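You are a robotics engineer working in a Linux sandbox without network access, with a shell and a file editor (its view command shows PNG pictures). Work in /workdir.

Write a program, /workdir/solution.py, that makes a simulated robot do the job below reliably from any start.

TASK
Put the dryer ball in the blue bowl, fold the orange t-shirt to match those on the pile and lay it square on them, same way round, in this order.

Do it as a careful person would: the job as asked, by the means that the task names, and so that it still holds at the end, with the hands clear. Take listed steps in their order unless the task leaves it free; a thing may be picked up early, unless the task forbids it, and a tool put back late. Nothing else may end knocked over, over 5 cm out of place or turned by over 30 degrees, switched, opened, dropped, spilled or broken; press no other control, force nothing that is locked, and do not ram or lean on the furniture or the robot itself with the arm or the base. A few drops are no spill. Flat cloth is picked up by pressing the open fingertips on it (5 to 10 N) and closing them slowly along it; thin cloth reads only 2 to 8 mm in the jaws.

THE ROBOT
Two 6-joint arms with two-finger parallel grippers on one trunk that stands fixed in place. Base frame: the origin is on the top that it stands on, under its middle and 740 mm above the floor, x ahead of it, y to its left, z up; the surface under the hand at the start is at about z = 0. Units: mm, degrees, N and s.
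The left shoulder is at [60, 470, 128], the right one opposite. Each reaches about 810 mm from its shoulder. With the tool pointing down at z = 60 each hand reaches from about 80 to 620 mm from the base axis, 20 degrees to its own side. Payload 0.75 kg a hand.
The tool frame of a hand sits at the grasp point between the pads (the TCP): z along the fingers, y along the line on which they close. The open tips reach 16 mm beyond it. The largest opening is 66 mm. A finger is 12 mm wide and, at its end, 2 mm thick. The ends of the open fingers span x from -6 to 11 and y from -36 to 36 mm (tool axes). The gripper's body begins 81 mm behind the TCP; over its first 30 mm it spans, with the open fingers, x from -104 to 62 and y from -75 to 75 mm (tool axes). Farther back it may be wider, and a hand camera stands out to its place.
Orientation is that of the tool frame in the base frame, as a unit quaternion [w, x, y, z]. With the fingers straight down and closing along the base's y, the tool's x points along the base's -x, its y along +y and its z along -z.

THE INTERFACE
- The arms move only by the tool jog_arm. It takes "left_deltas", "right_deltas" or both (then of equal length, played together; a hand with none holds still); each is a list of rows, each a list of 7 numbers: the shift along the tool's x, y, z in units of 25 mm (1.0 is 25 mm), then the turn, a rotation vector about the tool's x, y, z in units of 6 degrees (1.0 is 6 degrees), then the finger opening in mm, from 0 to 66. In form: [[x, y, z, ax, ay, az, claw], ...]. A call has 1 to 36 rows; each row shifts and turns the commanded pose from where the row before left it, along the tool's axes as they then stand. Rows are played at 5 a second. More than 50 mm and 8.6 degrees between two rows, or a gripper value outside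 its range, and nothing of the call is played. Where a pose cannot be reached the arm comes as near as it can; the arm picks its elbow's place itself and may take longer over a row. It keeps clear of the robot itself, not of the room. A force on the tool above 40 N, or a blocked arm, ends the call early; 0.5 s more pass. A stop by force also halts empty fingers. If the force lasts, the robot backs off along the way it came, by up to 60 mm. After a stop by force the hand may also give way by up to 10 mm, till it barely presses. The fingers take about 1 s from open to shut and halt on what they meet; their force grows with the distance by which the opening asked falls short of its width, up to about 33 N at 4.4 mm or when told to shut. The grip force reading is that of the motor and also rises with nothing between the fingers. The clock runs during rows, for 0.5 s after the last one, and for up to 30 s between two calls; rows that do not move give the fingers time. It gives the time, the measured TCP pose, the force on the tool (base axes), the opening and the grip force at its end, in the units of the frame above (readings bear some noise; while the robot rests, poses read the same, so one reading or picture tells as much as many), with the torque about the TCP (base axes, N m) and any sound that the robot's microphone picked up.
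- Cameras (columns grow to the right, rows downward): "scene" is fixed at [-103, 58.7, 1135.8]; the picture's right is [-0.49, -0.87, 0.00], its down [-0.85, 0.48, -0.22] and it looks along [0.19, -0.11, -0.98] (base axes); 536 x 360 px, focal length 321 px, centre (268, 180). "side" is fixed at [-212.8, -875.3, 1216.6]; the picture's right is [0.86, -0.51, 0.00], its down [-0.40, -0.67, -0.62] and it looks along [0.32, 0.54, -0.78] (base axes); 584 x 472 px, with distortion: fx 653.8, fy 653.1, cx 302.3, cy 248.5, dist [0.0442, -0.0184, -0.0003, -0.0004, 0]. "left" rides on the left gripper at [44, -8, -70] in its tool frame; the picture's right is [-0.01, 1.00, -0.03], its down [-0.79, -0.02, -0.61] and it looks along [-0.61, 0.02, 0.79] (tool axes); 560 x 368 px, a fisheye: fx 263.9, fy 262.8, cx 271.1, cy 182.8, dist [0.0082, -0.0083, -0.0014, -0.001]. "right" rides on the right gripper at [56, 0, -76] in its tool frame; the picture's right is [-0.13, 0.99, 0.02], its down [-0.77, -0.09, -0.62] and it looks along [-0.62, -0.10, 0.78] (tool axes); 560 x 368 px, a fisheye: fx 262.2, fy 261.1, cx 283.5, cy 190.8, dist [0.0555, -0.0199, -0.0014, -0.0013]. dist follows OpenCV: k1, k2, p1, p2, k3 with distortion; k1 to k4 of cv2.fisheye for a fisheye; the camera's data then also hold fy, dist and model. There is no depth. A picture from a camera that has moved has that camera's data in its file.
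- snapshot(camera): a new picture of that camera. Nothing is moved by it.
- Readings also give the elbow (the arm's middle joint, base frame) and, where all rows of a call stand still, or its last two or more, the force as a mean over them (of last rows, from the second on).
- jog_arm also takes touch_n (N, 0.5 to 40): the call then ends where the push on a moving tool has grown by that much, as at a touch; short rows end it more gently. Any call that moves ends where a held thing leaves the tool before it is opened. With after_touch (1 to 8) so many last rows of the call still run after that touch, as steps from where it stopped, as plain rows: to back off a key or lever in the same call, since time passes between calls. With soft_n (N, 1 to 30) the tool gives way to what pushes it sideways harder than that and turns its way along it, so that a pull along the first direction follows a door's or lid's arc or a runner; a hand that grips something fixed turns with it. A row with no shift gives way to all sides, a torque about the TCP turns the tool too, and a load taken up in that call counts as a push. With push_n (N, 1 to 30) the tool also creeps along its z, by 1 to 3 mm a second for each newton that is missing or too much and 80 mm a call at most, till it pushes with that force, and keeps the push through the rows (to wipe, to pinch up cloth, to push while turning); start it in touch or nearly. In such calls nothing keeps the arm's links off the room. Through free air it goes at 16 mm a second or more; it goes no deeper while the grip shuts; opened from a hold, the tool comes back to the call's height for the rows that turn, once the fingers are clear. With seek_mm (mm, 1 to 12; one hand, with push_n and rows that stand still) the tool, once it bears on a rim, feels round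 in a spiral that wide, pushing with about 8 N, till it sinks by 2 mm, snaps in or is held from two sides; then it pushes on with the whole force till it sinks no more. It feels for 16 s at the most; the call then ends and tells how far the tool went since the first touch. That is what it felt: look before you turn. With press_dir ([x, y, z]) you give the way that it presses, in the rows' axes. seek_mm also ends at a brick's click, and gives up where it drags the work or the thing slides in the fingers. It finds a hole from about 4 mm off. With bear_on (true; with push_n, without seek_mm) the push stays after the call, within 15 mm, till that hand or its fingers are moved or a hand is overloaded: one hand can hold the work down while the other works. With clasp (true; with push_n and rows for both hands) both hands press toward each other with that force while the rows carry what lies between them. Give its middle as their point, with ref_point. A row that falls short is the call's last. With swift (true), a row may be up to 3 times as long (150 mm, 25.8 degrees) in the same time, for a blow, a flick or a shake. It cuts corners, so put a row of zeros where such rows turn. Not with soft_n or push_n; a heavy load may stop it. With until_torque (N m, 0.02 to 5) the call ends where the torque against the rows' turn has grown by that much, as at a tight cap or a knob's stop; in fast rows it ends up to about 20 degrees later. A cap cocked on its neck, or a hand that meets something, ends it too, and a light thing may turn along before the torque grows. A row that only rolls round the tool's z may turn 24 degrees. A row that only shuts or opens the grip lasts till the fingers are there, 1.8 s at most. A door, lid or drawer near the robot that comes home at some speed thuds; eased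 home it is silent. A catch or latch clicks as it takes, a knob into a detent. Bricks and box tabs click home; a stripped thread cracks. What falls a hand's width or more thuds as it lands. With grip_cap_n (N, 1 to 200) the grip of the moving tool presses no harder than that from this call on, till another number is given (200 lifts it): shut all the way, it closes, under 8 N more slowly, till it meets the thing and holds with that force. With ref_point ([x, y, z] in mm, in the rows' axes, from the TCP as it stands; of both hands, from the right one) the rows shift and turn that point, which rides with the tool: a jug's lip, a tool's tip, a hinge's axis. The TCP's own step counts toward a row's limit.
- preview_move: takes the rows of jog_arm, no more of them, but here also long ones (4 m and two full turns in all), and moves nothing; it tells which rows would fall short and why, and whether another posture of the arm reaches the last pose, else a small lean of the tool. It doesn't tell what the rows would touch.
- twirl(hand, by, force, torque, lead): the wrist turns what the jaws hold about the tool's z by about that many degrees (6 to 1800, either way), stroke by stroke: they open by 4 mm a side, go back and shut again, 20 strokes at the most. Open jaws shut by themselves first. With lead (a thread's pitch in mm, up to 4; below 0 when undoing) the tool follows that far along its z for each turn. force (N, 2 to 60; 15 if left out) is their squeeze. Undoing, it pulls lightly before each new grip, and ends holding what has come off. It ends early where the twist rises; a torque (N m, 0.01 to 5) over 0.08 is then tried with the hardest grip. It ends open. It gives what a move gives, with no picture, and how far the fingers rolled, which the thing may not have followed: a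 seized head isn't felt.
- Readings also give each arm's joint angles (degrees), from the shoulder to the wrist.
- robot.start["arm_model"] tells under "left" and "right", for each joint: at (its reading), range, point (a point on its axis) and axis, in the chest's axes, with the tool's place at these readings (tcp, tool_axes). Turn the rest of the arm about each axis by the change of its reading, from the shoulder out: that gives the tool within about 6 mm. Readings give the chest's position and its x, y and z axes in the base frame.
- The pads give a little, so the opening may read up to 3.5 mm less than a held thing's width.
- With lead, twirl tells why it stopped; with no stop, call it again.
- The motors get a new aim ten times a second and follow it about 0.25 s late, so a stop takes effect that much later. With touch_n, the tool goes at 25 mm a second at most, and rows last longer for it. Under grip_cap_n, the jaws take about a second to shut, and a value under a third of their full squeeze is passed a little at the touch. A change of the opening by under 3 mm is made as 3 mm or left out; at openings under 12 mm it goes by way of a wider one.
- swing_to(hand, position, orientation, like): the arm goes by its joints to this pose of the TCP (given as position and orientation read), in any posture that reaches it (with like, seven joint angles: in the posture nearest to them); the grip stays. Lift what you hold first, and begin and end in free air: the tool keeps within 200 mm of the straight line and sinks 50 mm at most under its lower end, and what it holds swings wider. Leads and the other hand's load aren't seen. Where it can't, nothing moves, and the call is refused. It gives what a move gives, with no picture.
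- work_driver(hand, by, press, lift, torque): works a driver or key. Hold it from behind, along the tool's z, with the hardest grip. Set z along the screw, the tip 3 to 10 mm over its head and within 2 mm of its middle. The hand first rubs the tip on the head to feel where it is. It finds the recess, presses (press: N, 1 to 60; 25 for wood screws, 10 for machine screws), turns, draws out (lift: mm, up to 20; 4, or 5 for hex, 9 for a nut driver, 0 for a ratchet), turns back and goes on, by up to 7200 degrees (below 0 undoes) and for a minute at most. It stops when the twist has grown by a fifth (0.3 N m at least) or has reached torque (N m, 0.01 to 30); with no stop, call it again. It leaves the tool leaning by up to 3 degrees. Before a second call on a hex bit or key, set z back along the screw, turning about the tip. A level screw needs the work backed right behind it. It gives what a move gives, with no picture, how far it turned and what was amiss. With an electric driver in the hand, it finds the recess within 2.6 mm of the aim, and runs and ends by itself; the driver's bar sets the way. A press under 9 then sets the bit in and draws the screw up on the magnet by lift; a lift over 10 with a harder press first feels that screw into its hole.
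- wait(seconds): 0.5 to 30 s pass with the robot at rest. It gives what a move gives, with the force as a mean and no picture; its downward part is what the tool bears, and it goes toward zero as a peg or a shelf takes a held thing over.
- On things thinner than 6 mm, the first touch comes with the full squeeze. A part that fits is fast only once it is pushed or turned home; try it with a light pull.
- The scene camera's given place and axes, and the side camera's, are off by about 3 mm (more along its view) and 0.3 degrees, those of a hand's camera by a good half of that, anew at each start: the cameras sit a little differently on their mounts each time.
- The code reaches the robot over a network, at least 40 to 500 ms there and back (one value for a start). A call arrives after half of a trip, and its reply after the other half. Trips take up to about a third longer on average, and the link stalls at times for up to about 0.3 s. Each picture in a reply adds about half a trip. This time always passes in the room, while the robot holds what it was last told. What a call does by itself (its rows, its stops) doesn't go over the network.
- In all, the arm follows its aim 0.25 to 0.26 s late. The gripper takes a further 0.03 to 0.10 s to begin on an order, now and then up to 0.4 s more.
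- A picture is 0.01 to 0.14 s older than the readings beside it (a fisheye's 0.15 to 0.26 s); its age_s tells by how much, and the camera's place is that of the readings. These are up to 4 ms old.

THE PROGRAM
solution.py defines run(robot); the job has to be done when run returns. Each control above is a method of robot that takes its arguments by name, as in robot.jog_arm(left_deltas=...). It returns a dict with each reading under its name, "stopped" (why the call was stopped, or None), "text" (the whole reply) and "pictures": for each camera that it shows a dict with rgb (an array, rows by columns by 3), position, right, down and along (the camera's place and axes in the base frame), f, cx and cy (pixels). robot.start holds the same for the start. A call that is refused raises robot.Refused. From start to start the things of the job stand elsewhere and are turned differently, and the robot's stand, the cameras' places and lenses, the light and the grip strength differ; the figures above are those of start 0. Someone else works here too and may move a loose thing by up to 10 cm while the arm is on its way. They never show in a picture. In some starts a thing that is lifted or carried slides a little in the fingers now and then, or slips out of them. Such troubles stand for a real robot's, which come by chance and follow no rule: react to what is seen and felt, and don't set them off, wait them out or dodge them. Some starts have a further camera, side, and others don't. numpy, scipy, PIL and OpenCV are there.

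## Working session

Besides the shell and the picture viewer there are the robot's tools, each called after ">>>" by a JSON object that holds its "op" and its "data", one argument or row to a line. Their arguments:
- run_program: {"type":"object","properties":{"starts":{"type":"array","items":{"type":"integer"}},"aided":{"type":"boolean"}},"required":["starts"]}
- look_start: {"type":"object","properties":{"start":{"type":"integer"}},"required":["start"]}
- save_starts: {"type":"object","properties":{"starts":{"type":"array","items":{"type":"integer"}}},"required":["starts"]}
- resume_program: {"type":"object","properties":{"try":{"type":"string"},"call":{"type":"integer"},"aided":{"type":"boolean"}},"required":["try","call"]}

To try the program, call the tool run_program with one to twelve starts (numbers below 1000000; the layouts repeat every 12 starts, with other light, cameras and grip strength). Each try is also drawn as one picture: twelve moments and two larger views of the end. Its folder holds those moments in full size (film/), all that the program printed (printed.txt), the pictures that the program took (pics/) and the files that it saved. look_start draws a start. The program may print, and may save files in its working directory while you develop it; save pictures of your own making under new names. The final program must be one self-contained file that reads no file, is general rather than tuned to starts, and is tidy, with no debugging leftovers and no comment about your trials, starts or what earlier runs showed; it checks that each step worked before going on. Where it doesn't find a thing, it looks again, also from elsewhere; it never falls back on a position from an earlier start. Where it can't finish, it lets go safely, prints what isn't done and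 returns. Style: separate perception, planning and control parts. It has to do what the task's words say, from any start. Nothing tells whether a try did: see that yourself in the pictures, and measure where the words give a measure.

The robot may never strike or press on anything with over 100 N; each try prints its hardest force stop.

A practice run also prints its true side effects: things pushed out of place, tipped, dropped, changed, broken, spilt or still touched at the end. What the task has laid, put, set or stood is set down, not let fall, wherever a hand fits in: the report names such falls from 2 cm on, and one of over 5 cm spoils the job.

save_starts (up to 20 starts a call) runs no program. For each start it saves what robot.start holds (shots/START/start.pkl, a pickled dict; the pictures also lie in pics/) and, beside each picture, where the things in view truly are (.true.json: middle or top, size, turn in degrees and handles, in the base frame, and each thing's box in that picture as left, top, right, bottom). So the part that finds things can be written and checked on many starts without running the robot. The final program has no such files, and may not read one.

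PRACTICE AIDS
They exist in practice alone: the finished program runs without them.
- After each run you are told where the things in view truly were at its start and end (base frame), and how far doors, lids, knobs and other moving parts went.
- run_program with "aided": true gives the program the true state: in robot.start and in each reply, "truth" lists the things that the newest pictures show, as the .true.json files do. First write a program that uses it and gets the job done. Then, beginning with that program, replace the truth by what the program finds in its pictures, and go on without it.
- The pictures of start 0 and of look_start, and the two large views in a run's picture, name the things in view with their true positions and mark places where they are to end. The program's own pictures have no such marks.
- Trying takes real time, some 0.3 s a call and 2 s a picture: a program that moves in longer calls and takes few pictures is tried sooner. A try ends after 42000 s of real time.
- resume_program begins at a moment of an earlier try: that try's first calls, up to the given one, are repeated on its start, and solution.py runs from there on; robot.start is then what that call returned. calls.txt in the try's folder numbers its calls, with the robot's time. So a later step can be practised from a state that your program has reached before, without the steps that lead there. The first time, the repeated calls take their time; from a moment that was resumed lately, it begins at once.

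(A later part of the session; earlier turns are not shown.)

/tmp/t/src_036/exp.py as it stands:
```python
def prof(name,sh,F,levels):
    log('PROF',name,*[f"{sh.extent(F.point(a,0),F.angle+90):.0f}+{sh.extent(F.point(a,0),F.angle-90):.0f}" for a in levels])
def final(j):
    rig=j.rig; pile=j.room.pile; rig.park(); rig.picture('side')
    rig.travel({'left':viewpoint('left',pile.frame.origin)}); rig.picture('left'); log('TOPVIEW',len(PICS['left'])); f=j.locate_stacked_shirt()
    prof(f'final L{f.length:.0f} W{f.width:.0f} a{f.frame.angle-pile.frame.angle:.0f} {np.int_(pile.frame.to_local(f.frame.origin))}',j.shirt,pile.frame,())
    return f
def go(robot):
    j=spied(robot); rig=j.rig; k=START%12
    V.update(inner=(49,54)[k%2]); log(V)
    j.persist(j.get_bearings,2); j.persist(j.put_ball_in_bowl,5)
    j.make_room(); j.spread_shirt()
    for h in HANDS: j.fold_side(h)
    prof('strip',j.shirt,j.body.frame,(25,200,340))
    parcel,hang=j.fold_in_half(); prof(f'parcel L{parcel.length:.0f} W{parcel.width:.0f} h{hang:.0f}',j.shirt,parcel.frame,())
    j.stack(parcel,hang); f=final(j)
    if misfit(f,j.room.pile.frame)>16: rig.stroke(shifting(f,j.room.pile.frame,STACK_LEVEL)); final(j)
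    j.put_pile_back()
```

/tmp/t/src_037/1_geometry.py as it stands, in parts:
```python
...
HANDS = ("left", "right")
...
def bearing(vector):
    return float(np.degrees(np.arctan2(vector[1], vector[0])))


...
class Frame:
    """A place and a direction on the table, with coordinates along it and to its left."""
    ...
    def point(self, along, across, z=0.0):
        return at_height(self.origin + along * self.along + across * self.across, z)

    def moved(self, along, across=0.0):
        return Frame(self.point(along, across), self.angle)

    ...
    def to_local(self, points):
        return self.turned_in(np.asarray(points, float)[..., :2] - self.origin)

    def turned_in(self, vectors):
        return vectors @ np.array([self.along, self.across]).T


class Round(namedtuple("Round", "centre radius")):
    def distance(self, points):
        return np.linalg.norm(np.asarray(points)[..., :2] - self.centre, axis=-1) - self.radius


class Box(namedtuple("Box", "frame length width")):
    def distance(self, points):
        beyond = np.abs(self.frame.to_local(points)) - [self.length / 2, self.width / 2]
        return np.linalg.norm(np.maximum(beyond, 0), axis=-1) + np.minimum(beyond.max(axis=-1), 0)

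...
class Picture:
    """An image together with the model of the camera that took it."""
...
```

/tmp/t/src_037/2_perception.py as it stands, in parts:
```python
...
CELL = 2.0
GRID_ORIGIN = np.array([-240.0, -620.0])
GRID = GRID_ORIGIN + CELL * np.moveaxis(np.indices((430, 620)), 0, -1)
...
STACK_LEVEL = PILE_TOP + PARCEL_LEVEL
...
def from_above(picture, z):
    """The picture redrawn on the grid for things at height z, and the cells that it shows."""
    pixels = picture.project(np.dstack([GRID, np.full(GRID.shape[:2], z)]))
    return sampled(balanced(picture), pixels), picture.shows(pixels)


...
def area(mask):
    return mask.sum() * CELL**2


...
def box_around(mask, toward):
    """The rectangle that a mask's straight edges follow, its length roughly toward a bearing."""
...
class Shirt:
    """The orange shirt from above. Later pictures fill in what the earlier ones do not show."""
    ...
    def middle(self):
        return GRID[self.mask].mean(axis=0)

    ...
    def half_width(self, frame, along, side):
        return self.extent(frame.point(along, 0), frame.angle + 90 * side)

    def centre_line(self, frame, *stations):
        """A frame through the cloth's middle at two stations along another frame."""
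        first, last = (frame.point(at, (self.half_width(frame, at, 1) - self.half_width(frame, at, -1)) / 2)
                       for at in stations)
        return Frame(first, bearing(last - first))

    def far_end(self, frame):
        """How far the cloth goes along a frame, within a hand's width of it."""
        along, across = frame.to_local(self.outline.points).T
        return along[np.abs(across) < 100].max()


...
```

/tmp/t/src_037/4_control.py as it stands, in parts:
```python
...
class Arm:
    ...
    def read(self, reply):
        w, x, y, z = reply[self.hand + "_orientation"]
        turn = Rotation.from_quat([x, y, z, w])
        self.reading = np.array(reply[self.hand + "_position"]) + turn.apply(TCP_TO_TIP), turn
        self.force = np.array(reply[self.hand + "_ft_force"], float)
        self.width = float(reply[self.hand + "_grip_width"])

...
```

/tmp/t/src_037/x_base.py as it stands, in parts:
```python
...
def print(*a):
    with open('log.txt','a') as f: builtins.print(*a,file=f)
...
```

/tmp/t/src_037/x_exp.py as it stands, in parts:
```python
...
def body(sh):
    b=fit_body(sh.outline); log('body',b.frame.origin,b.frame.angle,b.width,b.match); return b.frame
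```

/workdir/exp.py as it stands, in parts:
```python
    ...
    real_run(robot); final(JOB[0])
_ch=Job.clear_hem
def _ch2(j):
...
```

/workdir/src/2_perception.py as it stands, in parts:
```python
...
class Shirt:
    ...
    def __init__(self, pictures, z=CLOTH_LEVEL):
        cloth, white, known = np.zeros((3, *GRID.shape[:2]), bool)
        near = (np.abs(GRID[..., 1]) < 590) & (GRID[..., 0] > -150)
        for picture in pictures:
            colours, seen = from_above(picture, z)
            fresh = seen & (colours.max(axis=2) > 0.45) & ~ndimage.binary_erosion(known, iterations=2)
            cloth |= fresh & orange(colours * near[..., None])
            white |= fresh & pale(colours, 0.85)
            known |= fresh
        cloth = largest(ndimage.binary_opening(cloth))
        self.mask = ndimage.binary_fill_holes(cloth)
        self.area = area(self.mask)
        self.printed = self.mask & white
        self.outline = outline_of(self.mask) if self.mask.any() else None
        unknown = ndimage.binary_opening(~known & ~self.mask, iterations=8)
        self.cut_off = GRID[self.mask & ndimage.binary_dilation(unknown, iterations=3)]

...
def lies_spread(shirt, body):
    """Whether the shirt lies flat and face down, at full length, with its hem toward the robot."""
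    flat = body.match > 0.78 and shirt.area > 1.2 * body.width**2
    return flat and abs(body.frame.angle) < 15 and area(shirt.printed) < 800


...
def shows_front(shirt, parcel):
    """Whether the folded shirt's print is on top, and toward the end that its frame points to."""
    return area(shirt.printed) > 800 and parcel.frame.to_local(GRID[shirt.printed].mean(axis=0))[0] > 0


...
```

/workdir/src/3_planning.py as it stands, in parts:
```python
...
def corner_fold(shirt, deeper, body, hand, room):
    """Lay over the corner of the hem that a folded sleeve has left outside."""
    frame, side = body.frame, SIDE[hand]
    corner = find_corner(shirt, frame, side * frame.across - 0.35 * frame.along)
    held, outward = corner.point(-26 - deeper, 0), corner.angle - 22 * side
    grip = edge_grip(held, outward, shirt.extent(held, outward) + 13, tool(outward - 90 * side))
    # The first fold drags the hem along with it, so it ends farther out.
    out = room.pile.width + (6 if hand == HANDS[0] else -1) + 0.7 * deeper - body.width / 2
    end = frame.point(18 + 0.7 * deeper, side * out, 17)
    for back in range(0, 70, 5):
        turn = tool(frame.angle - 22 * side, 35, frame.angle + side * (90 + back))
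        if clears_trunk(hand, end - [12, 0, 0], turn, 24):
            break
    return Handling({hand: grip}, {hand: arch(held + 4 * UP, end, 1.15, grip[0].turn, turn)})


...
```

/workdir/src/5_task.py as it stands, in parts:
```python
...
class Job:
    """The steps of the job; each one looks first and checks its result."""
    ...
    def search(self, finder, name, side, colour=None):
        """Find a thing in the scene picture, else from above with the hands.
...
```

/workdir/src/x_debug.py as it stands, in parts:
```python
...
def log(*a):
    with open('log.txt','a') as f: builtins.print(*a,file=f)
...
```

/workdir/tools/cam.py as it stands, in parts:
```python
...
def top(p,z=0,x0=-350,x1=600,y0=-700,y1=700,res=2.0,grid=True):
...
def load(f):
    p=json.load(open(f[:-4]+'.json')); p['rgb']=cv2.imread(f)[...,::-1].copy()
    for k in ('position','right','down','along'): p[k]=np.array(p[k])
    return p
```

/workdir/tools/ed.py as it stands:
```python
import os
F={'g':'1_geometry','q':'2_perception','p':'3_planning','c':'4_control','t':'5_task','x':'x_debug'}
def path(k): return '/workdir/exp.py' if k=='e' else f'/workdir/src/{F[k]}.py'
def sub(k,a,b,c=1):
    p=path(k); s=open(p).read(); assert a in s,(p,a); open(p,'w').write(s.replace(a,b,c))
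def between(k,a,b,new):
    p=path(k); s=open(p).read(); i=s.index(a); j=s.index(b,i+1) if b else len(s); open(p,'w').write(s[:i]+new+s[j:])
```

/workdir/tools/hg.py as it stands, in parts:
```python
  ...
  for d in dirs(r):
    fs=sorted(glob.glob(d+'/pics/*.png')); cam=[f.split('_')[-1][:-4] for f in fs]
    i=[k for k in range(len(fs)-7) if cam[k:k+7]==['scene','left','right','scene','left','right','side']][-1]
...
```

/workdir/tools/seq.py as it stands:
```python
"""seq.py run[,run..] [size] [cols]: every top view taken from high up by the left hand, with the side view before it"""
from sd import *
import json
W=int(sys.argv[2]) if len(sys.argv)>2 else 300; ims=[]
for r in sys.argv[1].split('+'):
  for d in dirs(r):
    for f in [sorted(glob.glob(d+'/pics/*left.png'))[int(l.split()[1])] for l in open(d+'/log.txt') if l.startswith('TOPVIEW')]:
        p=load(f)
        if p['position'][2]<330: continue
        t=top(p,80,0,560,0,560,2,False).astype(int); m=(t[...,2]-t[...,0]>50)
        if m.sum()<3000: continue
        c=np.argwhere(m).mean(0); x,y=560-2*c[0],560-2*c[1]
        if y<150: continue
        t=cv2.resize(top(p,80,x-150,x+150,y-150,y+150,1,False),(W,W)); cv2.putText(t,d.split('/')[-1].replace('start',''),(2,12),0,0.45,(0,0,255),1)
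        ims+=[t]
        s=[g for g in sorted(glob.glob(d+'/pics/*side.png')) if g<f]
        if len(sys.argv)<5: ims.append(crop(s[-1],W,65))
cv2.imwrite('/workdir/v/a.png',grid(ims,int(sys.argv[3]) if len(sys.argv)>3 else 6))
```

```bash
cd /workdir; tools/pr 037; tools/pr 038; ls runs/038_start265 runs/038_start265/pics | tail -22
```

```text
252 strip 73+84 80+84 80+83 parcel L229 W171 h180 final L228 W181 a2 [-3 -1]
253 strip 76+110 91+92 94+91 parcel L227 W188 h179 final L225 W196 a1 [-6 1]
254 strip 68+80 85+84 86+88 parcel L225 W189 h174 final L226 W194 a-1 [ 0 -5]
255 strip 76+79 90+81 89+80 parcel L222 W192 h171 final L220 W194 a-3 [0 0]
256 strip 78+77 82+83 83+82 parcel L227 W171 h177 final L226 W175 a2 [-7 10]
257 strip 80+70 77+74 74+81 parcel L228 W159 h176 final L224 W168 a5 [0 2]
258 strip 61+84 84+83 92+85 parcel L222 W183 h175 final L221 W190 a6 [2 5]
259 strip 76+81 82+83 79+88 parcel L221 W172 h172 final L224 W177 a6 [-9 -1]
260 strip 63+78 79+74 82+77 parcel L232 W163 h184 final L230 W187 a-1 [-3 -2]
261 strip 56+113 88+97 101+79 parcel L221 W190 h173 final L218 W199 a4 [0 9]
262 strip 76+79 81+80 84+85 parcel L224 W174 h173 final L217 W182 a2 [3 5]
263 strip 71+93 84+84 88+86 parcel L229 W176 h179 final L226 W183 a-2 [-1 -2]
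264 strip 85+82 84+88 80+88 strip 85+82 84+88 80+88 parcel L232 W177 h182 final L227 W180 a7 [-2 5]
265 pre 88+82 85+93 81+93 strip 93+77 87+92 76+102 strip 93+77 87+92 76+100 parcel L217 W183 h166 final L208 W192 a3 [1 1]
266 strip 82+85 89+80 92+84 strip 80+85 89+80 92+84 parcel L230 W187 h179 final L213 W196 a0 [7 0]
267 strip 71+82 81+92 87+100 strip 71+82 81+94 85+100 parcel L222 W191 h176 final L211 W199 a-1 [-15 5]
268 strip 70+104 79+92 78+91 strip 70+104 79+92 78+91 parcel L235 W191 h184 final L228 W199 a3 [-14 6]
269 pre 79+82 80+85 80+87 strip 81+80 83+85 78+91 strip 81+80 83+83 78+91 parcel L230 W175 h179 final L223 W181 a2 [-3 -4]
270 strip 74+83 92+77 86+75 strip 72+85 90+77 86+75 parcel L223 W176 h171 final L225 W194 a7 [ 0 -3]
271 strip 77+80 86+79 83+82 strip 77+80 84+79 83+82 parcel L227 W168 h177 final L215 W181 a2 [-4 -3]
272 strip 79+84 83+82 81+82 strip 79+82 83+80 81+82 parcel L223 W174 h173 final L217 W184 a3 [-11 -2]
273 pre 98+76 93+90 87+93 strip 102+72 95+90 84+95 strip 103+72 95+90 84+95 parcel L225 W194 h175 final L221 W206 a5 [-2 4]
274 strip 85+100 86+91 81+88 strip 85+100 88+89 81+88 parcel L229 W189 h179 final L219 W188 a3 [-4 4]
275 strip 70+83 87+80 98+85 strip 68+83 87+80 98+85 parcel L230 W185 h180 final L228 W203 a0 [ -8 -11]
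216_scene.json
216_scene.png
217_left.json
217_left.png
218_right.json
218_right.png
224_scene.json
224_scene.png
228_side.json
228_side.png
239_scene.json
239_scene.png
240_scene.json
240_scene.png
252_scene.json
252_scene.png
253_side.json
253_side.png
255_left.json
255_left.png
257_scene.json
257_scene.png
```

```bash
cd /workdir; sed -n 1,40p tools/cam.py; cat src/1_geometry.py | sed -n 1,30p; grep -n "class Picture" -A22 src/1_geometry.py
```

```text
import numpy as np, cv2, pickle, json
def project(p, P):
    P=np.asarray(P,float); d=P-np.asarray(p['position'])
    x=d@np.asarray(p['right']); y=d@np.asarray(p['down']); z=d@np.asarray(p['along'])
    k=p.get('dist'); fy=p.get('fy',p['f'])
    if p.get('model')=='fisheye':
        r=np.hypot(x,y); t=np.arctan2(r,z); t2=t*t
        s=t*(1+t2*(k[0]+t2*(k[1]+t2*(k[2]+t2*k[3]))))/np.maximum(r,1e-9)
        s=np.where(t>1.45,1e3,s)
        a,b=x*s,y*s
    else:
        a,b=x/z,y/z
        if k is not None:
            r2=a*a+b*b; g=1+r2*(k[0]+r2*(k[1]+r2*k[4]))
            a,b=a*g+2*k[2]*a*b+k[3]*(r2+2*a*a), b*g+k[2]*(r2+2*b*b)+2*k[3]*a*b
    return np.stack([p['f']*a+p['cx'],fy*b+p['cy']],-1)
def top(p,z=0,x0=-350,x1=600,y0=-700,y1=700,res=2.0,grid=True):
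    # picture: up = +x, left = +y
    xs=np.arange(x1,x0,-res); ys=np.arange(y1,y0,-res)
    X,Y=np.meshgrid(xs,ys,indexing='ij')
    uv=project(p,np.stack([X,Y,np.full_like(X,z)],-1)).astype(np.float32)
    im=cv2.remap(np.ascontiguousarray(p['rgb'][...,::-1]),uv[...,0]-0.5,uv[...,1]-0.5,cv2.INTER_CUBIC)
    if grid:
        for x in range(-400,700,100):
            for y in range(-700,701,100):
                c=(int((y1-y)/res),int((x1-x)/res))
                cv2.drawMarker(im,c,(0,0,255) if x==0 or y==0 else (255,0,255),cv2.MARKER_CROSS,5)
    return im
def start(s): return pickle.load(open(f'/workdir/shots/{s}/start.pkl','rb'))
def load(f):
    p=json.load(open(f[:-4]+'.json')); p['rgb']=cv2.imread(f)[...,::-1].copy()
    for k in ('position','right','down','along'): p[k]=np.array(p[k])
    return p
"""Put the dryer ball in the bowl, then spread, fold and stack the orange t-shirt.

Lengths are in mm and angles in degrees. Places are given in the world frame: the base frame
as the scene camera sees it, with the table top at z = 0.
"""
from collections import namedtuple
from contextlib import suppress
from itertools import product, takewhile

import cv2
import numpy as np
from scipy import ndimage
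from scipy.spatial import cKDTree
from scipy.spatial.transform import Rotation

# ======================================================================================
# Geometry
# ======================================================================================

HANDS = ("left", "right")
SIDE = {"left": 1, "right": -1}
SHOULDER = {"left": np.array([60.0, 470.0, 128.0]), "right": np.array([60.0, -470.0, 128.0])}
UPPER_ARM, FOREARM, WRIST_TO_TIP = 305.9, 300.0, 215.7
TCP_TO_TIP = np.array([0.0, 0.0, 16.0])
UP = np.array([0.0, 0.0, 1.0])
TRUNK_RADIUS = 55.0


class Setback(Exception):
    """A step did not go as planned."""
160:class Picture:
161-    """An image together with the model of the camera that took it."""
162-
163-    def __init__(self, data):
164-        self.rgb = np.asarray(data["rgb"], np.float32)
165-        self.position = np.array(data["position"], float)
166-        self.axes = np.array([data["right"], data["down"], data["along"]], float)
167-        self.focal = np.array([data["f"], data.get("fy", data["f"])], float)
168-        self.centre = np.array([data["cx"], data["cy"]], float) - 0.5
169-        self.fisheye = data.get("model") == "fisheye"
170-        self.dist = np.array(data.get("dist", np.zeros(5)), float)
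171-
172-    def displace(self, spin, shift):
173-        self.position = self.position + shift + np.cross(spin, self.position)
174-        self.axes = Rotation.from_rotvec(spin).apply(self.axes)
175-
176-    def project(self, points):
177-        """Pixels of the points; far outside the image for those that the lens does not show."""
178-        x, y, z = np.moveaxis((np.asarray(points, float) - self.position) @ self.axes.T, -1, 0)
179-        k = self.dist
180-        radius = np.maximum(np.hypot(x, y), 1e-9)
181-        angle = np.arctan2(radius, z)
182-        if self.fisheye:
```

```bash
cd /workdir/tools; cat > /tmp/t/pf.py <<'E'
import sys,glob,json; sys.path.insert(0,'/workdir/tools')
import numpy as np,cv2
from cam import load,top
src=''.join(open(f).read() for f in sorted(glob.glob('/workdir/src/[1-5]_*.py'))); G={}; exec(src,G); globals().update(G)
ims=[]
for d in sorted(glob.glob('/workdir/runs/03[678]_start*')):
    f=sorted(glob.glob(d+'/pics/*scene.png'))[-1]; p=Picture(load(f)); sh=Shirt([p],STACK_LEVEL)
    b=box_around(sh.mask,0)
    print(d[-3:],int(area(sh.printed)),len(sh.cut_off),np.int_(b.frame.to_local(GRID[sh.printed].mean(0))) if sh.printed.any() else None,int(b.length),int(b.width),end=' | ')
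    if d[-3:] in('265','272','264','267'):
        c=np.int_((b.frame.origin-GRID_ORIGIN)/CELL); s=np.s_[c[0]-75:c[0]+75,c[1]-75:c[1]+75]
        col=np.clip(from_above(p,STACK_LEVEL)[0][s][...,::-1]*190,0,255).astype(np.uint8)
        m=np.dstack([sh.printed[s]*255,sh.mask[s]*128,sh.mask[s]*255]).astype(np.uint8)
        ims.append(cv2.resize(np.vstack([col[::-1,::-1],m[::-1,::-1]]),None,fx=1.6,fy=1.6))
cv2.imwrite('/workdir/v/a.png',np.hstack(ims))
E
rm -f ../v/a.png; python /tmp/t/pf.py
```

```text
240 6324 0 [43 -1] 222 188 | 241 4240 0 [42  5] 215 194 | 242 6248 0 [49  1] 230 178 | 243 5704 0 [ 45 -12] 224 200 | 244 3080 0 [27 -6] 215 170 | 245 0 213 None 176 84 | 246 5020 0 [43  0] 224 193 | 247 0 2 None 148 50 | 248 0 244 None 250 145 | 249 5164 17 [44  5] 216 180 | 250 0 173 None 217 123 | 251 5416 0 [43  2] 228 179 | 252 5456 0 [43  5] 227 180 | 253 5892 0 [42  0] 224 196 | 254 5352 0 [ 47 -11] 225 194 | 255 5652 0 [45 -9] 220 194 | 256 5776 0 [45  1] 226 174 | 257 5980 0 [34  4] 223 168 | 258 4732 97 [46  6] 221 189 | 259 5236 0 [49  5] 223 176 | 260 0 222 None 223 188 | 261 2948 6 [ 28 -10] 217 198 | 262 5192 0 [47  1] 216 182 | 263 5660 0 [39  2] 226 182 | 264 5532 0 [38  6] 226 179 | 265 0 0 None 207 192 | 266 5524 29 [42  6] 213 196 | 267 2612 0 [32 12] 211 198 | 268 5364 0 [49 13] 228 198 | 269 0 251 None 202 89 | 270 5316 0 [49  5] 225 193 | 271 5448 0 [46 15] 214 180 | 272 0 0 None 216 184 | 273 4424 8 [48  9] 221 206 | 274 0 228 None 250 114 | 275 0 212 None 256 137 | 
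```

View /workdir/v/a.png

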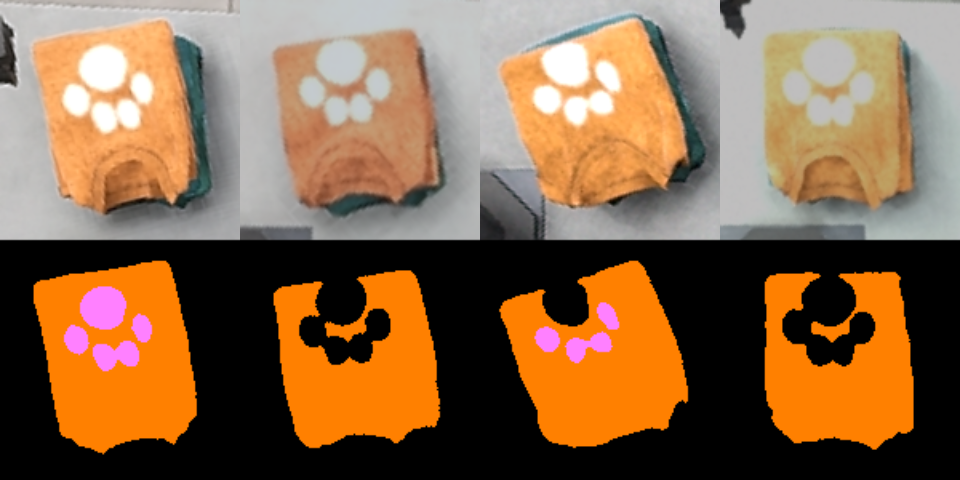

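```bash
cd /workdir/tools; cat > /tmp/t/e1.py <<'E'
import sys; sys.path.insert(0,'/workdir/tools')
from ed import *
sub('p','''    # The first fold drags the hem along with it, so it ends farther out.
    out = room.pile.width + (6 if hand == HANDS[0] else -1) + 0.7 * deeper - body.width / 2
''','''    out = room.pile.width - 1 + 0.7 * deeper - body.width / 2
''')
sub('q','''        self.printed = self.mask & white
''','''        self.white = white
''')
sub('q','area(shirt.printed) < 800','area(shirt.white & shirt.mask) < 800')
sub('q','''    return area(shirt.printed) > 800 and parcel.frame.to_local(GRID[shirt.printed].mean(axis=0))[0] > 0
''','''    printed = shirt.white & (parcel.distance(GRID) < -25)
    return area(printed) > 800 and parcel.frame.to_local(GRID[printed].mean(axis=0))[0] > 0
''')
between('e','_ch=Job.clear_hem',None,'')
E
python /tmp/t/e1.py; grep -n printed ../src/*.py ../exp.py | head
cat > /tmp/t/yw.py <<'E'
import sys,glob,json,re; sys.path.insert(0,'/workdir/tools')
import numpy as np,cv2
from cam import load,top
src=''.join(open(f).read() for f in sorted(glob.glob('/workdir/src/[1-5]_*.py'))); G={}; exec(src,G); globals().update(G)
rows=[]
for d in sorted(glob.glob('/workdir/runs/%s_start*'%sys.argv[1])):
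    L=open(d+'/log.txt').read(); m=re.search(r'PROF final L(\d+) W(\d+) a(-?\d+) \[ *(-?\d+) +(-?\d+)',L)
    if not m: continue
    a=int(m[3])
    for f in sorted(glob.glob(d+'/pics/*scene.png'))[::-1][:5]:
        sh=Shirt([Picture(load(f))],STACK_LEVEL)
        if len(sh.cut_off)<40 and sh.area>25000 and sh.middle[1]>100: break
    else: continue
    b=box_around(sh.mask,0); F=Frame(b.frame.origin,b.frame.angle-a)
    P=F.to_local(sh.outline.points); N=F.turned_in(sh.outline.normals)
    def sl(k,i): return np.degrees(np.arctan(np.polyfit(P[k,i],P[k,1-i],1)[0]))
    l=sl((P[:,1]>70)&(P[:,0]>-55)&(P[:,0]<85)&(N[:,1]>.8),0); r=sl((P[:,1]<-70)&(P[:,0]>-55)&(P[:,0]<85)&(N[:,1]<-.8),0); fo=-sl((P[:,0]>90)&(N[:,0]>.9),1)
    nl=P[np.argmin(P[:,0]+1e3*(P[:,1]<20))]; nr=P[np.argmin(P[:,0]+1e3*(P[:,1]>-20))]
    n=bearing(nl-nr)-90
    rows.append((a,l,r,fo,n,(nl[1]+nr[1])/2+int(m[5]),int(m[4]),int(m[5]))); print(d[-3:],np.int_(np.round(rows[-1])))
print(np.mean(rows,0).round(1),np.std(rows,0).round(1))
E
python /tmp/t/yw.py '03[678]'
```

```text
../src/2_perception.py:365:    printed = shirt.white & (parcel.distance(GRID) < -25)
../src/2_perception.py:366:    return area(printed) > 800 and parcel.frame.to_local(GRID[printed].mean(axis=0))[0] > 0
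240 [  6   3   4   6   4 -10   8   6]
241 [  2   0   1   1   6 -11   8  -5]
242 [ 2  2  2  0 -2 -9  0  1]
243 [ 4 -1  6  5 -4 -7  6  9]
244 [ 0 -4  2  0  1  1 -7 15]
246 [  5   2   5   8  -1 -10   3   3]
249 [ 5  2  8  4  3 -2 -1 11]
251 [  0   1  -1  -1   2 -14   0  -5]
252 [ 2  0  3  2 -1 -8 -3 -1]
253 [  1  -2   2   2   4 -12  -6   1]
254 [-1  0  0 -1 -5 -4  0 -5]
255 [ -3  -5  -1   0   2 -16   0   0]
256 [ 2  1  3  2  2 -5 -7 10]
257 [  5   3   6   5   1 -14   0   2]
258 [6 5 4 4 6 5 2 5]
259 [  6   4   6   6   1 -11  -9  -1]
261 [ 4  0  4  4 15 10  0  9]
262 [ 2  1  0  3  1 -3  3  5]
263 [-2  0 -3 -3 -7 -2 -1 -2]
264 [  7   7   7   6   4 -12  -2   5]
265 [ 3  1  4  2 -2 15  1  1]
266 [ 0 -2  2  0 -2  8  7  0]
267 [ -1   1   2  -2  -5  -6 -15   5]
268 [  3  -3   5   4   0   2 -14   6]
270 [  7   8   8   4   1 -15   0  -3]
271 [ 2  0  1  1  2  2 -4 -3]
272 [  3   0   7   1  -4   0 -11  -2]
273 [ 5  4  5  6  3 -1 -2  4]
[ 2.7  1.1  3.3  2.5  0.8 -4.6 -1.6  2.5] [2.7 2.9 2.8 2.6 4.3 7.8 5.9 5.1]
```

```bash
cd /workdir/tools; rm -f ../v/a.png; python seq.py 037+038 300 6 1
```

```text
(no output)
```

View /workdir/v/a.png

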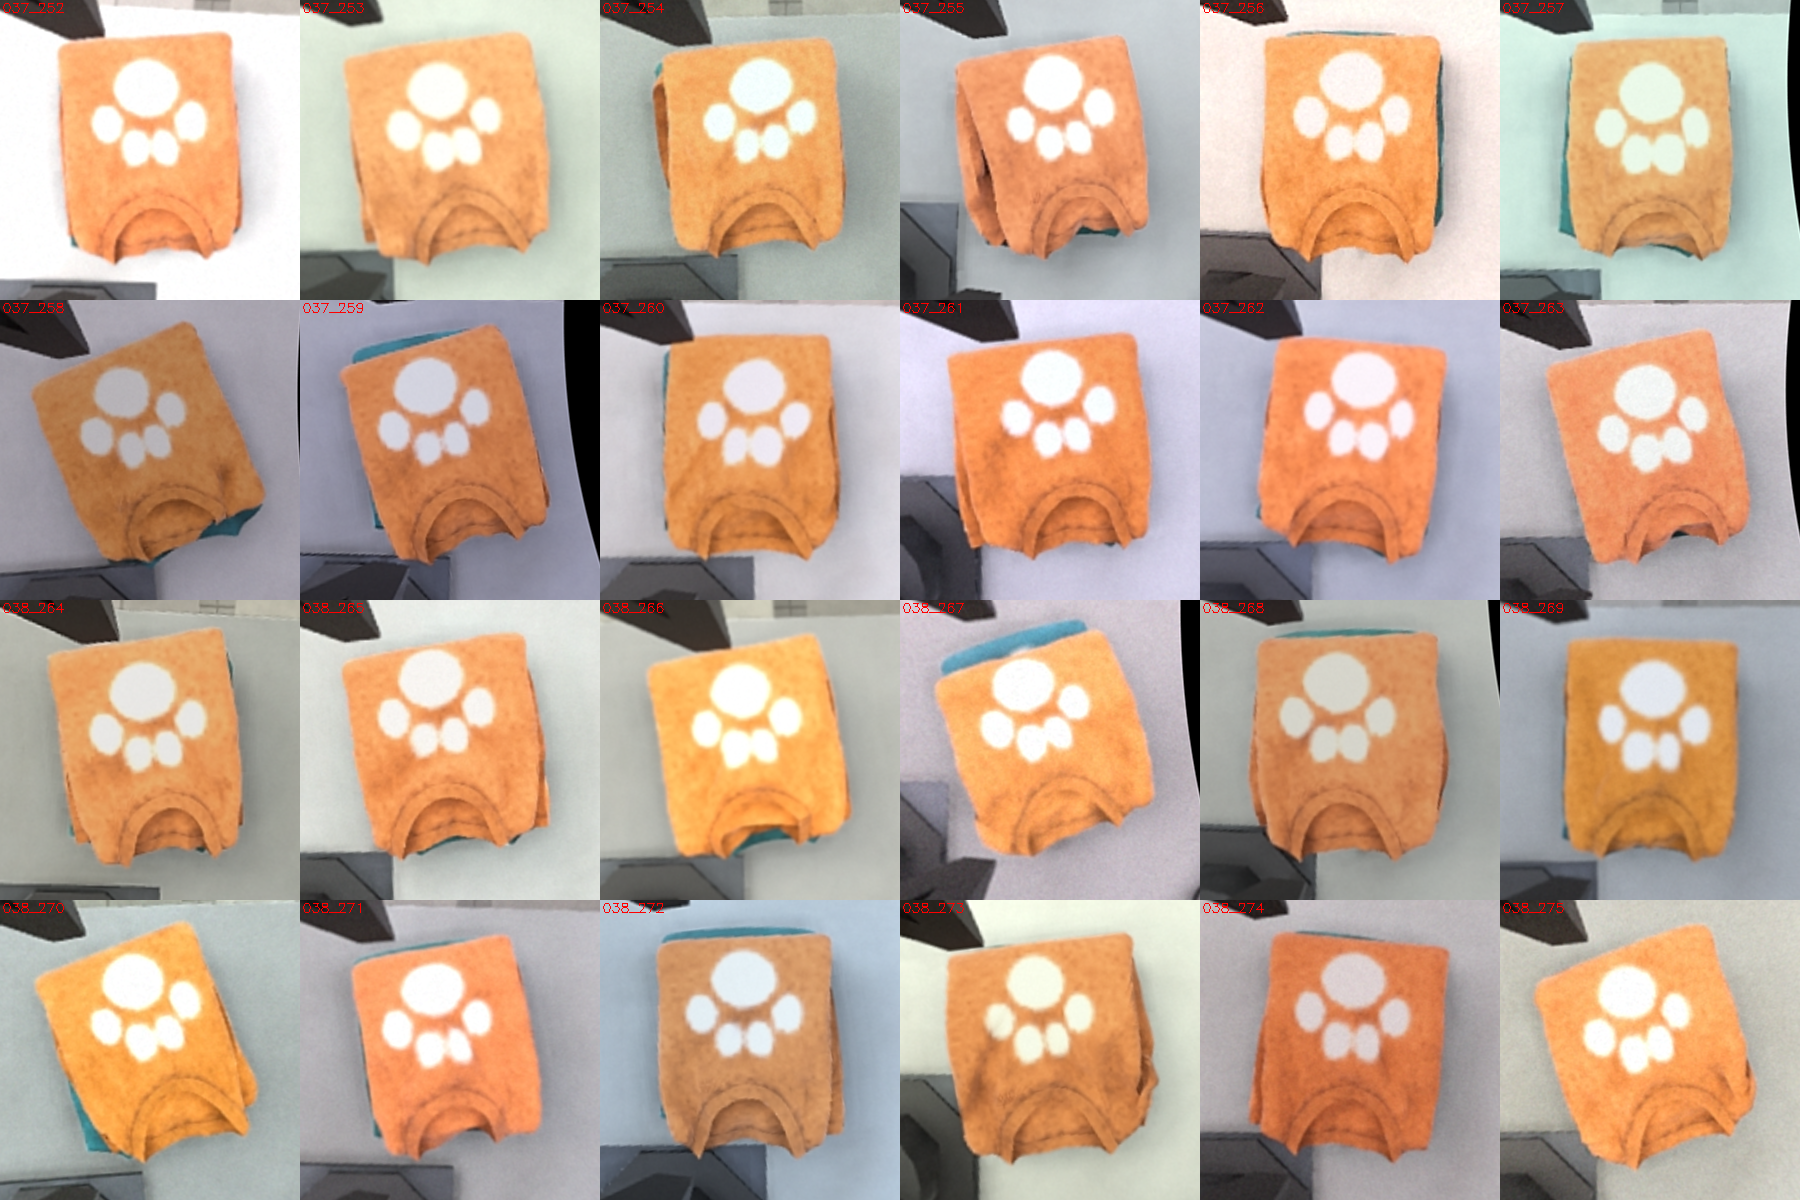

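```bash
cd /workdir/tools; cat > /tmp/t/hc.py <<'E'
import sys,glob,json,re; sys.path.insert(0,'/workdir/tools')
import numpy as np,cv2
from cam import load,top
src=''.join(open(f).read() for f in sorted(glob.glob('/workdir/src/[1-5]_*.py'))); G={}; exec(src,G); globals().update(G)
ims=[]
for d in sorted(glob.glob('/workdir/runs/%s_start*'%sys.argv[1])):
    fs=sorted(glob.glob(d+'/pics/*.png')); cam=[f.split('_')[-1][:-4] for f in fs]
    i=[k for k in range(len(fs)-7) if cam[k:k+7]==['scene','left','right','scene','left','right','side']][-1]
    k=i-1
    while cam[k]!='scene': k-=1
    s0=Shirt([Picture(load(fs[k]))],6); b=box_around(s0.mask,0); F=s0.centre_line(b.frame.moved(-b.length/2),30,330)
    s1=Shirt([Picture(load(fs[i+3]))]); c=s1.far_end(F)
    L=open(d+'/log.txt').read().split('\n'); l=[x for x in L if 'fold_in_half/lay' in x][0]
    print(d[-3:],int(c),*[f"{s1.half_width(F,c-a,1):.0f}+{s1.half_width(F,c-a,-1):.0f}" for a in(45,70,95)],re.findall(r'e\[[^]]*\]',l))
    t=top(load(fs[i+3]),4,180,520,-170,170,1.7,False)
    for a in (c,c-70):
        x,y=F.point(a,0)[:2]; cv2.circle(t,(int((170-y)/1.7),int((520-x)/1.7)),2,(255,0,0),-1)
    cv2.putText(t,d[-3:],(2,12),0,0.45,(0,0,255),1); ims.append(t)
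cv2.imwrite('/workdir/v/a.png',np.vstack([np.hstack(ims[i:i+6]) for i in range(0,len(ims),6)]))
E
rm -f ../v/a.png; python /tmp/t/hc.py '03[78]'
```

```text
252 335 79+76 83+76 85+77 ['e[-4 0 3]', 'e[ 1 -1 -1]']
253 335 91+96 91+98 0+0 ['e[ 1 1 -2]', 'e[ 0 -2 0]']
254 332 84+94 84+92 84+93 ['e[-2 -1 2]', 'e[-1 -1 0]']
255 327 75+86 76+89 12+93 ['e[2 0 1]', 'e[2 2 1]']
256 323 78+82 79+85 79+86 ['e[-1 -2 1]', 'e[0 0 3]']
257 324 79+82 79+80 77+80 ['e[ 2 -2 3]', 'e[-3 2 0]']
258 336 87+91 83+96 84+95 ['e[-1 -1 3]', 'e[ 2 -4 -2]']
259 326 78+85 79+88 77+90 ['e[-1 -2 2]', 'e[-2 0 3]']
260 341 83+82 83+82 83+80 ['e[ 1 -2 2]', 'e[0 0 2]']
261 329 80+92 84+93 87+94 ['e[-2 2 2]', 'e[1 1 3]']
262 336 85+86 85+88 88+85 ['e[-1 -4 3]', 'e[2 1 3]']
263 328 87+85 92+86 91+85 ['e[-3 1 -1]', 'e[0 0 0]']
264 336 77+82 81+84 83+85 ['e[ 0 2 -4]', 'e[ 0 -1 1]']
265 335 80+85 84+89 84+93 ['e[-2 4 -4]', 'e[ 0 0 -4]']
266 333 95+84 97+84 97+85 ['e[-2 1 2]', 'e[ 1 -2 -1]']
267 334 98+97 92+99 88+97 ['e[ 2 -1 5]', 'e[ 0 -1 1]']
268 331 83+84 83+86 85+84 ['e[-5 1 1]', 'e[-2 1 3]']
269 331 86+84 86+84 88+84 ['e[-2 -3 0]', 'e[-1 1 1]']
270 326 75+74 82+75 83+76 ['e[0 0 2]', 'e[ 2 -3 -1]']
271 329 84+83 85+82 86+82 ['e[-1 0 1]', 'e[-2 1 3]']
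272 328 83+77 87+78 88+78 ['e[-4 0 2]', 'e[-1 1 3]']
273 329 95+92 97+88 80+87 ['e[0 1 5]', 'e[0 2 3]']
274 328 85+86 88+87 89+86 ['e[ 0 -1 1]', 'e[ 0 -2 3]']
275 337 98+79 101+85 99+86 ['e[-1 -2 1]', 'e[ 2 -1 -1]']
```

View /workdir/v/a.png

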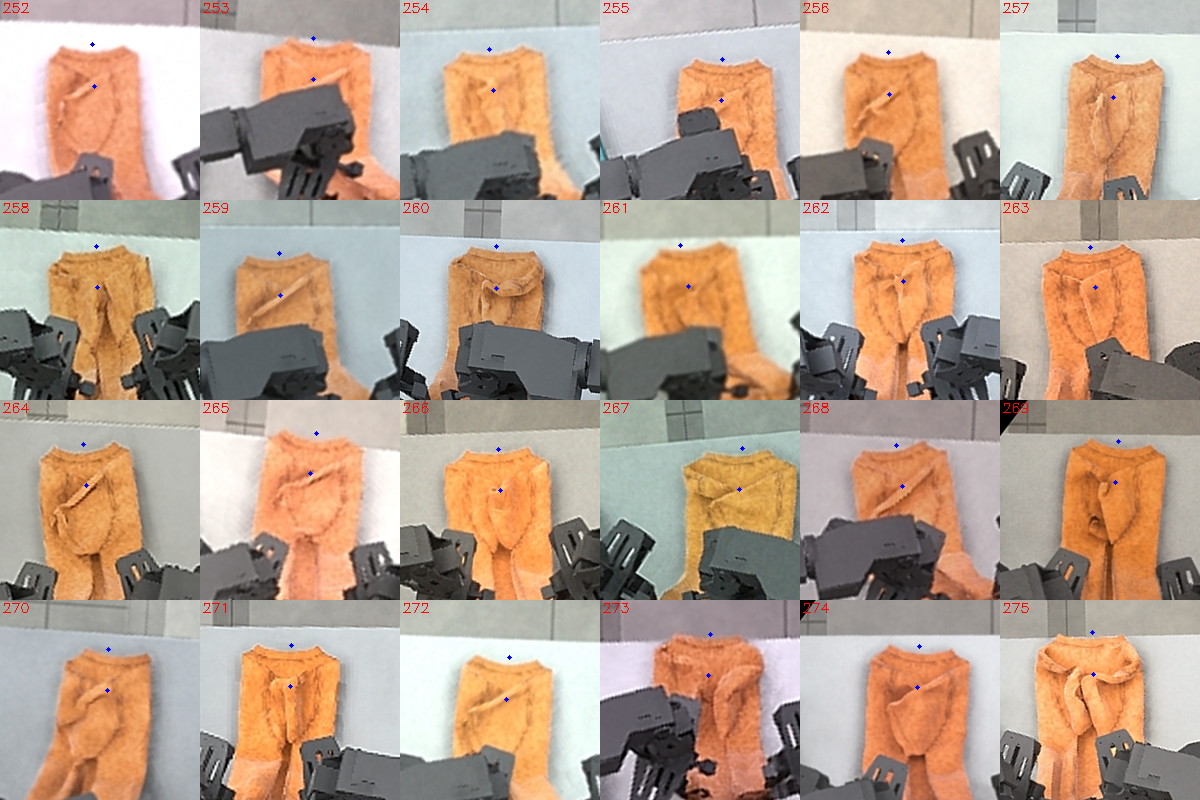

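```bash
cd /workdir; for d in runs/036_start*; do echo ${d##*start} $(grep 'PROF final' $d/log.txt | cut -c11-) $(grep '  truth' $d/log.txt | tail -1 | cut -c1-220); done; ls runs/038_start264; cat runs/038_start264/printed.txt
```

```text
240 L218 W189 a6 [8 6] L221 W189 a5 [6 6] truth 220 [[271, 369, 72], [284, 385, 75], [353, 360, 80], [297, 371, 84]] neck [239.0, 363.0, 63.0] open 0.25 top 99.0 box [[237, 443], [249, 289], [456, 325], [420, 482]]
241 L215 W195 a2 [ 8 -5] truth 212 [[234, 267, 72], [216, 311, 72], [293, 329, 77], [325, 314, 66]] neck [201.0, 280.0, 63.0] open 0.27 top 107.0 box [[202, 374], [211, 205], [399, 195], [397, 381]]
242 L229 W179 a2 [0 1] truth 221 [[224, 311, 67], [219, 350, 67], [309, 293, 72], [283, 418, 67]] neck [196.0, 329.0, 58.0] open 0.25 top 92.0 box [[191, 413], [223, 250], [414, 290], [385, 451]]
243 L222 W200 a4 [6 9] L225 W199 a5 [2 9] truth 228 [[175, 226, 66], [147, 295, 64], [258, 211, 74], [207, 279, 71]] neck [147.0, 228.0, 60.0] open 0.27 top 91.0 box [[137, 316], [174, 145], [370, 207], [318, 365]]
244 L213 W171 a-0 [-7 15] L216 W171 a-0 [-6 9] truth 225 [[213, 349, 78], [220, 359, 76], [288, 308, 85], [267, 392, 80]] neck [184.0, 323.0, 64.0] open 0.23 top 103.0 box [[186, 409], [183, 254], [383, 259], [379, 408]]
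245 L218 W181 a8 [7 9] L219 W180 a7 [6 9] truth 266 [[243, 295, 72], [252, 318, 75], [322, 262, 76], [274, 366, 73]] neck [222.0, 309.0, 62.0] open 0.24 top 99.0 box [[221, 393], [220, 235], [422, 252], [416, 398]]
246 L222 W194 a5 [3 3] L224 W194 a5 [2 3] truth 233 [[279, 317, 63], [225, 386, 60], [323, 336, 77], [288, 326, 73]] neck [222.0, 326.0, 54.0] open 0.27 top 87.0 box [[205, 398], [248, 247], [442, 308], [387, 462]]
247 L223 W188 a5 [-1 1] truth 359 [[245, 357, 60], [247, 396, 57], [322, 339, 66], [302, 441, 61]] neck [220.0, 353.0, 54.0] open 0.27 top 88.0 box [[208, 446], [239, 283], [441, 334], [395, 493]]
248 L226 W194 a3 [-6 -1] truth 245 [[220, 349, 72], [223, 387, 72], [305, 318, 77], [294, 436, 77]] neck [191.0, 372.0, 62.0] open 0.26 top 98.0 box [[195, 445], [213, 283], [400, 297], [397, 463]]
249 L217 W191 a5 [-1 11] L216 W181 a4 [1 8] truth 207 [[129, 252, 76], [144, 303, 80], [200, 220, 83], [202, 339, 72]] neck [110.0, 266.0, 62.0] open 0.25 top 98.0 box [[101, 333], [118, 187], [317, 211], [297, 370]]
250 L216 W175 a2 [ 0 -4] truth 198 [[202, 312, 67], [216, 325, 71], [263, 253, 72], [281, 364, 67]] neck [179.0, 321.0, 58.0] open 0.25 top 93.0 box [[174, 240], [369, 210], [390, 383], [198, 398]]
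251 L228 W180 a0 [ 0 -5] truth 221 [[217, 266, 69], [200, 281, 72], [271, 283, 91], [245, 278, 71]] neck [179.0, 253.0, 60.0] open 0.27 top 98.0 box [[163, 342], [186, 198], [405, 241], [358, 398]]
calls.txt
film
film.png
log.txt
pics
printed.txt
solution.py
st
Not done: squaring the t-shirt up on the pile (the folded t-shirt's edges do not match the pile's).
```

```bash
cd /workdir; python - <<'E'
import json,glob
for s in (0,1,13):
    f=glob.glob(f'shots/{s}/pics/*scene.true.json')[0]; j=json.load(open(f))
    for t in (j if isinstance(j,list) else j.get('things',j)):
        if 'shirt' in t['name'] and (s==0 or 'orange' in t['name']): print(s,t)
E
ls runs/036_start240/pics | tail -5; grep '  truth' runs/036_start240/log.txt | cut -c1-200 | sed -n '4,9p'
```

```text
0 {'name': 'orange t-shirt', 'centre': [270.0, -110.0, 20.0], 'corners': [[230.0, 10.0, 2.0], [184.0, -200.0, 18.0], [395.0, -202.0, 3.0], [363.0, 9.0, 5.0]], 'top_z': 67.0, 'own_corners': [[311.0, -109.0, 2.0], [319.0, -85.0, 1.0], [238.0, -19.0, 1.0], [392.0, -172.0, 1.0]], 'lies_open': 0.28, 'neck': [281.0, -158.0, 1.0], 'box': [217, 101, 291, 165]}
0 {'name': 'folded t-shirt', 'centre': [336.0, 383.0, 51.0], 'size': [189.0, 229.0, 21.0], 'yaw': 91.0, 'tilt': 0, 'foot_top_z': [41.0, 62.0], 'box': [90, 150, 147, 221]}
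0 {'name': 'folded t-shirt', 'centre': [328.0, 375.0, 30.0], 'size': [189.0, 229.0, 21.0], 'yaw': 92.0, 'tilt': 0, 'foot_top_z': [18.0, 43.0], 'box': [117, 151, 149, 221]}
0 {'name': 'folded t-shirt', 'centre': [334.0, 384.0, 10.0], 'size': [189.0, 229.0, 21.0], 'yaw': 89.0, 'tilt': 0, 'foot_top_z': [-3.0, 22.0]}
1 {'name': 'orange t-shirt', 'centre': [157.0, -86.0, 20.0], 'corners': [[136.0, 38.0, 2.0], [59.0, -163.0, 18.0], [267.0, -196.0, 2.0], [267.0, 17.0, 4.0]], 'top_z': 66.0, 'own_corners': [[199.0, -91.0, 2.0], [209.0, -69.0, 0.0], [139.0, 9.0, 0.0], [269.0, -166.0, 1.0]], 'lies_open': 0.28, 'neck': [161.0, -135.0, 0.0], 'box': [183, 177, 263, 257]}
13 {'name': 'orange t-shirt', 'centre': [157.0, -86.0, 20.0], 'corners': [[136.0, 38.0, 2.0], [59.0, -163.0, 18.0], [267.0, -196.0, 2.0], [267.0, 17.0, 4.0]], 'top_z': 66.0, 'own_corners': [[199.0, -91.0, 2.0], [209.0, -69.0, 0.0], [139.0, 8.0, 0.0], [269.0, -166.0, 1.0]], 'lies_open': 0.28, 'neck': [161.0, -135.0, 0.0], 'box': [211, 141, 284, 207]}
236_scene.png
237_scene.json
237_scene.png
248_scene.json
248_scene.png
   truth 5 [[311, -109, 2], [319, -85, 1], [238, -19, 1], [392, -172, 1]] neck [281.0, -158.0, 1.0] open 0.28 top 67.0 box [[230, 10], [184, -200], [395, -202], [363, 9]]
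   truth 6 [[311, -109, 2], [319, -85, 1], [238, -19, 1], [392, -172, 1]] neck [281.0, -158.0, 1.0] open 0.28 top 67.0 box [[230, 10], [184, -200], [395, -202], [363, 9]]
   truth 21 [[311, -109, 2], [319, -85, 1], [238, -19, 1], [392, -172, 1]] neck [281.0, -158.0, 1.0] open 0.28 top 67.0 box [[230, 10], [184, -200], [395, -202], [363, 9]]
   truth 22 [[311, -109, 2], [319, -85, 1], [238, -19, 1], [392, -172, 1]] neck [281.0, -158.0, 1.0] open 0.28 top 67.0 box [[230, 10], [184, -200], [395, -202], [363, 9]]
   truth 23 [[311, -109, 2], [319, -85, 1], [238, -19, 1], [392, -172, 1]] neck [281.0, -158.0, 1.0] open 0.28 top 67.0 box [[230, 10], [184, -200], [395, -202], [363, 9]]
   truth 35 [[311, -109, 2], [319, -85, 1], [238, -19, 1], [392, -172, 1]] neck [281.0, -158.0, 1.0] open 0.28 top 67.0 box [[230, 10], [184, -200], [395, -202], [363, 9]]
```

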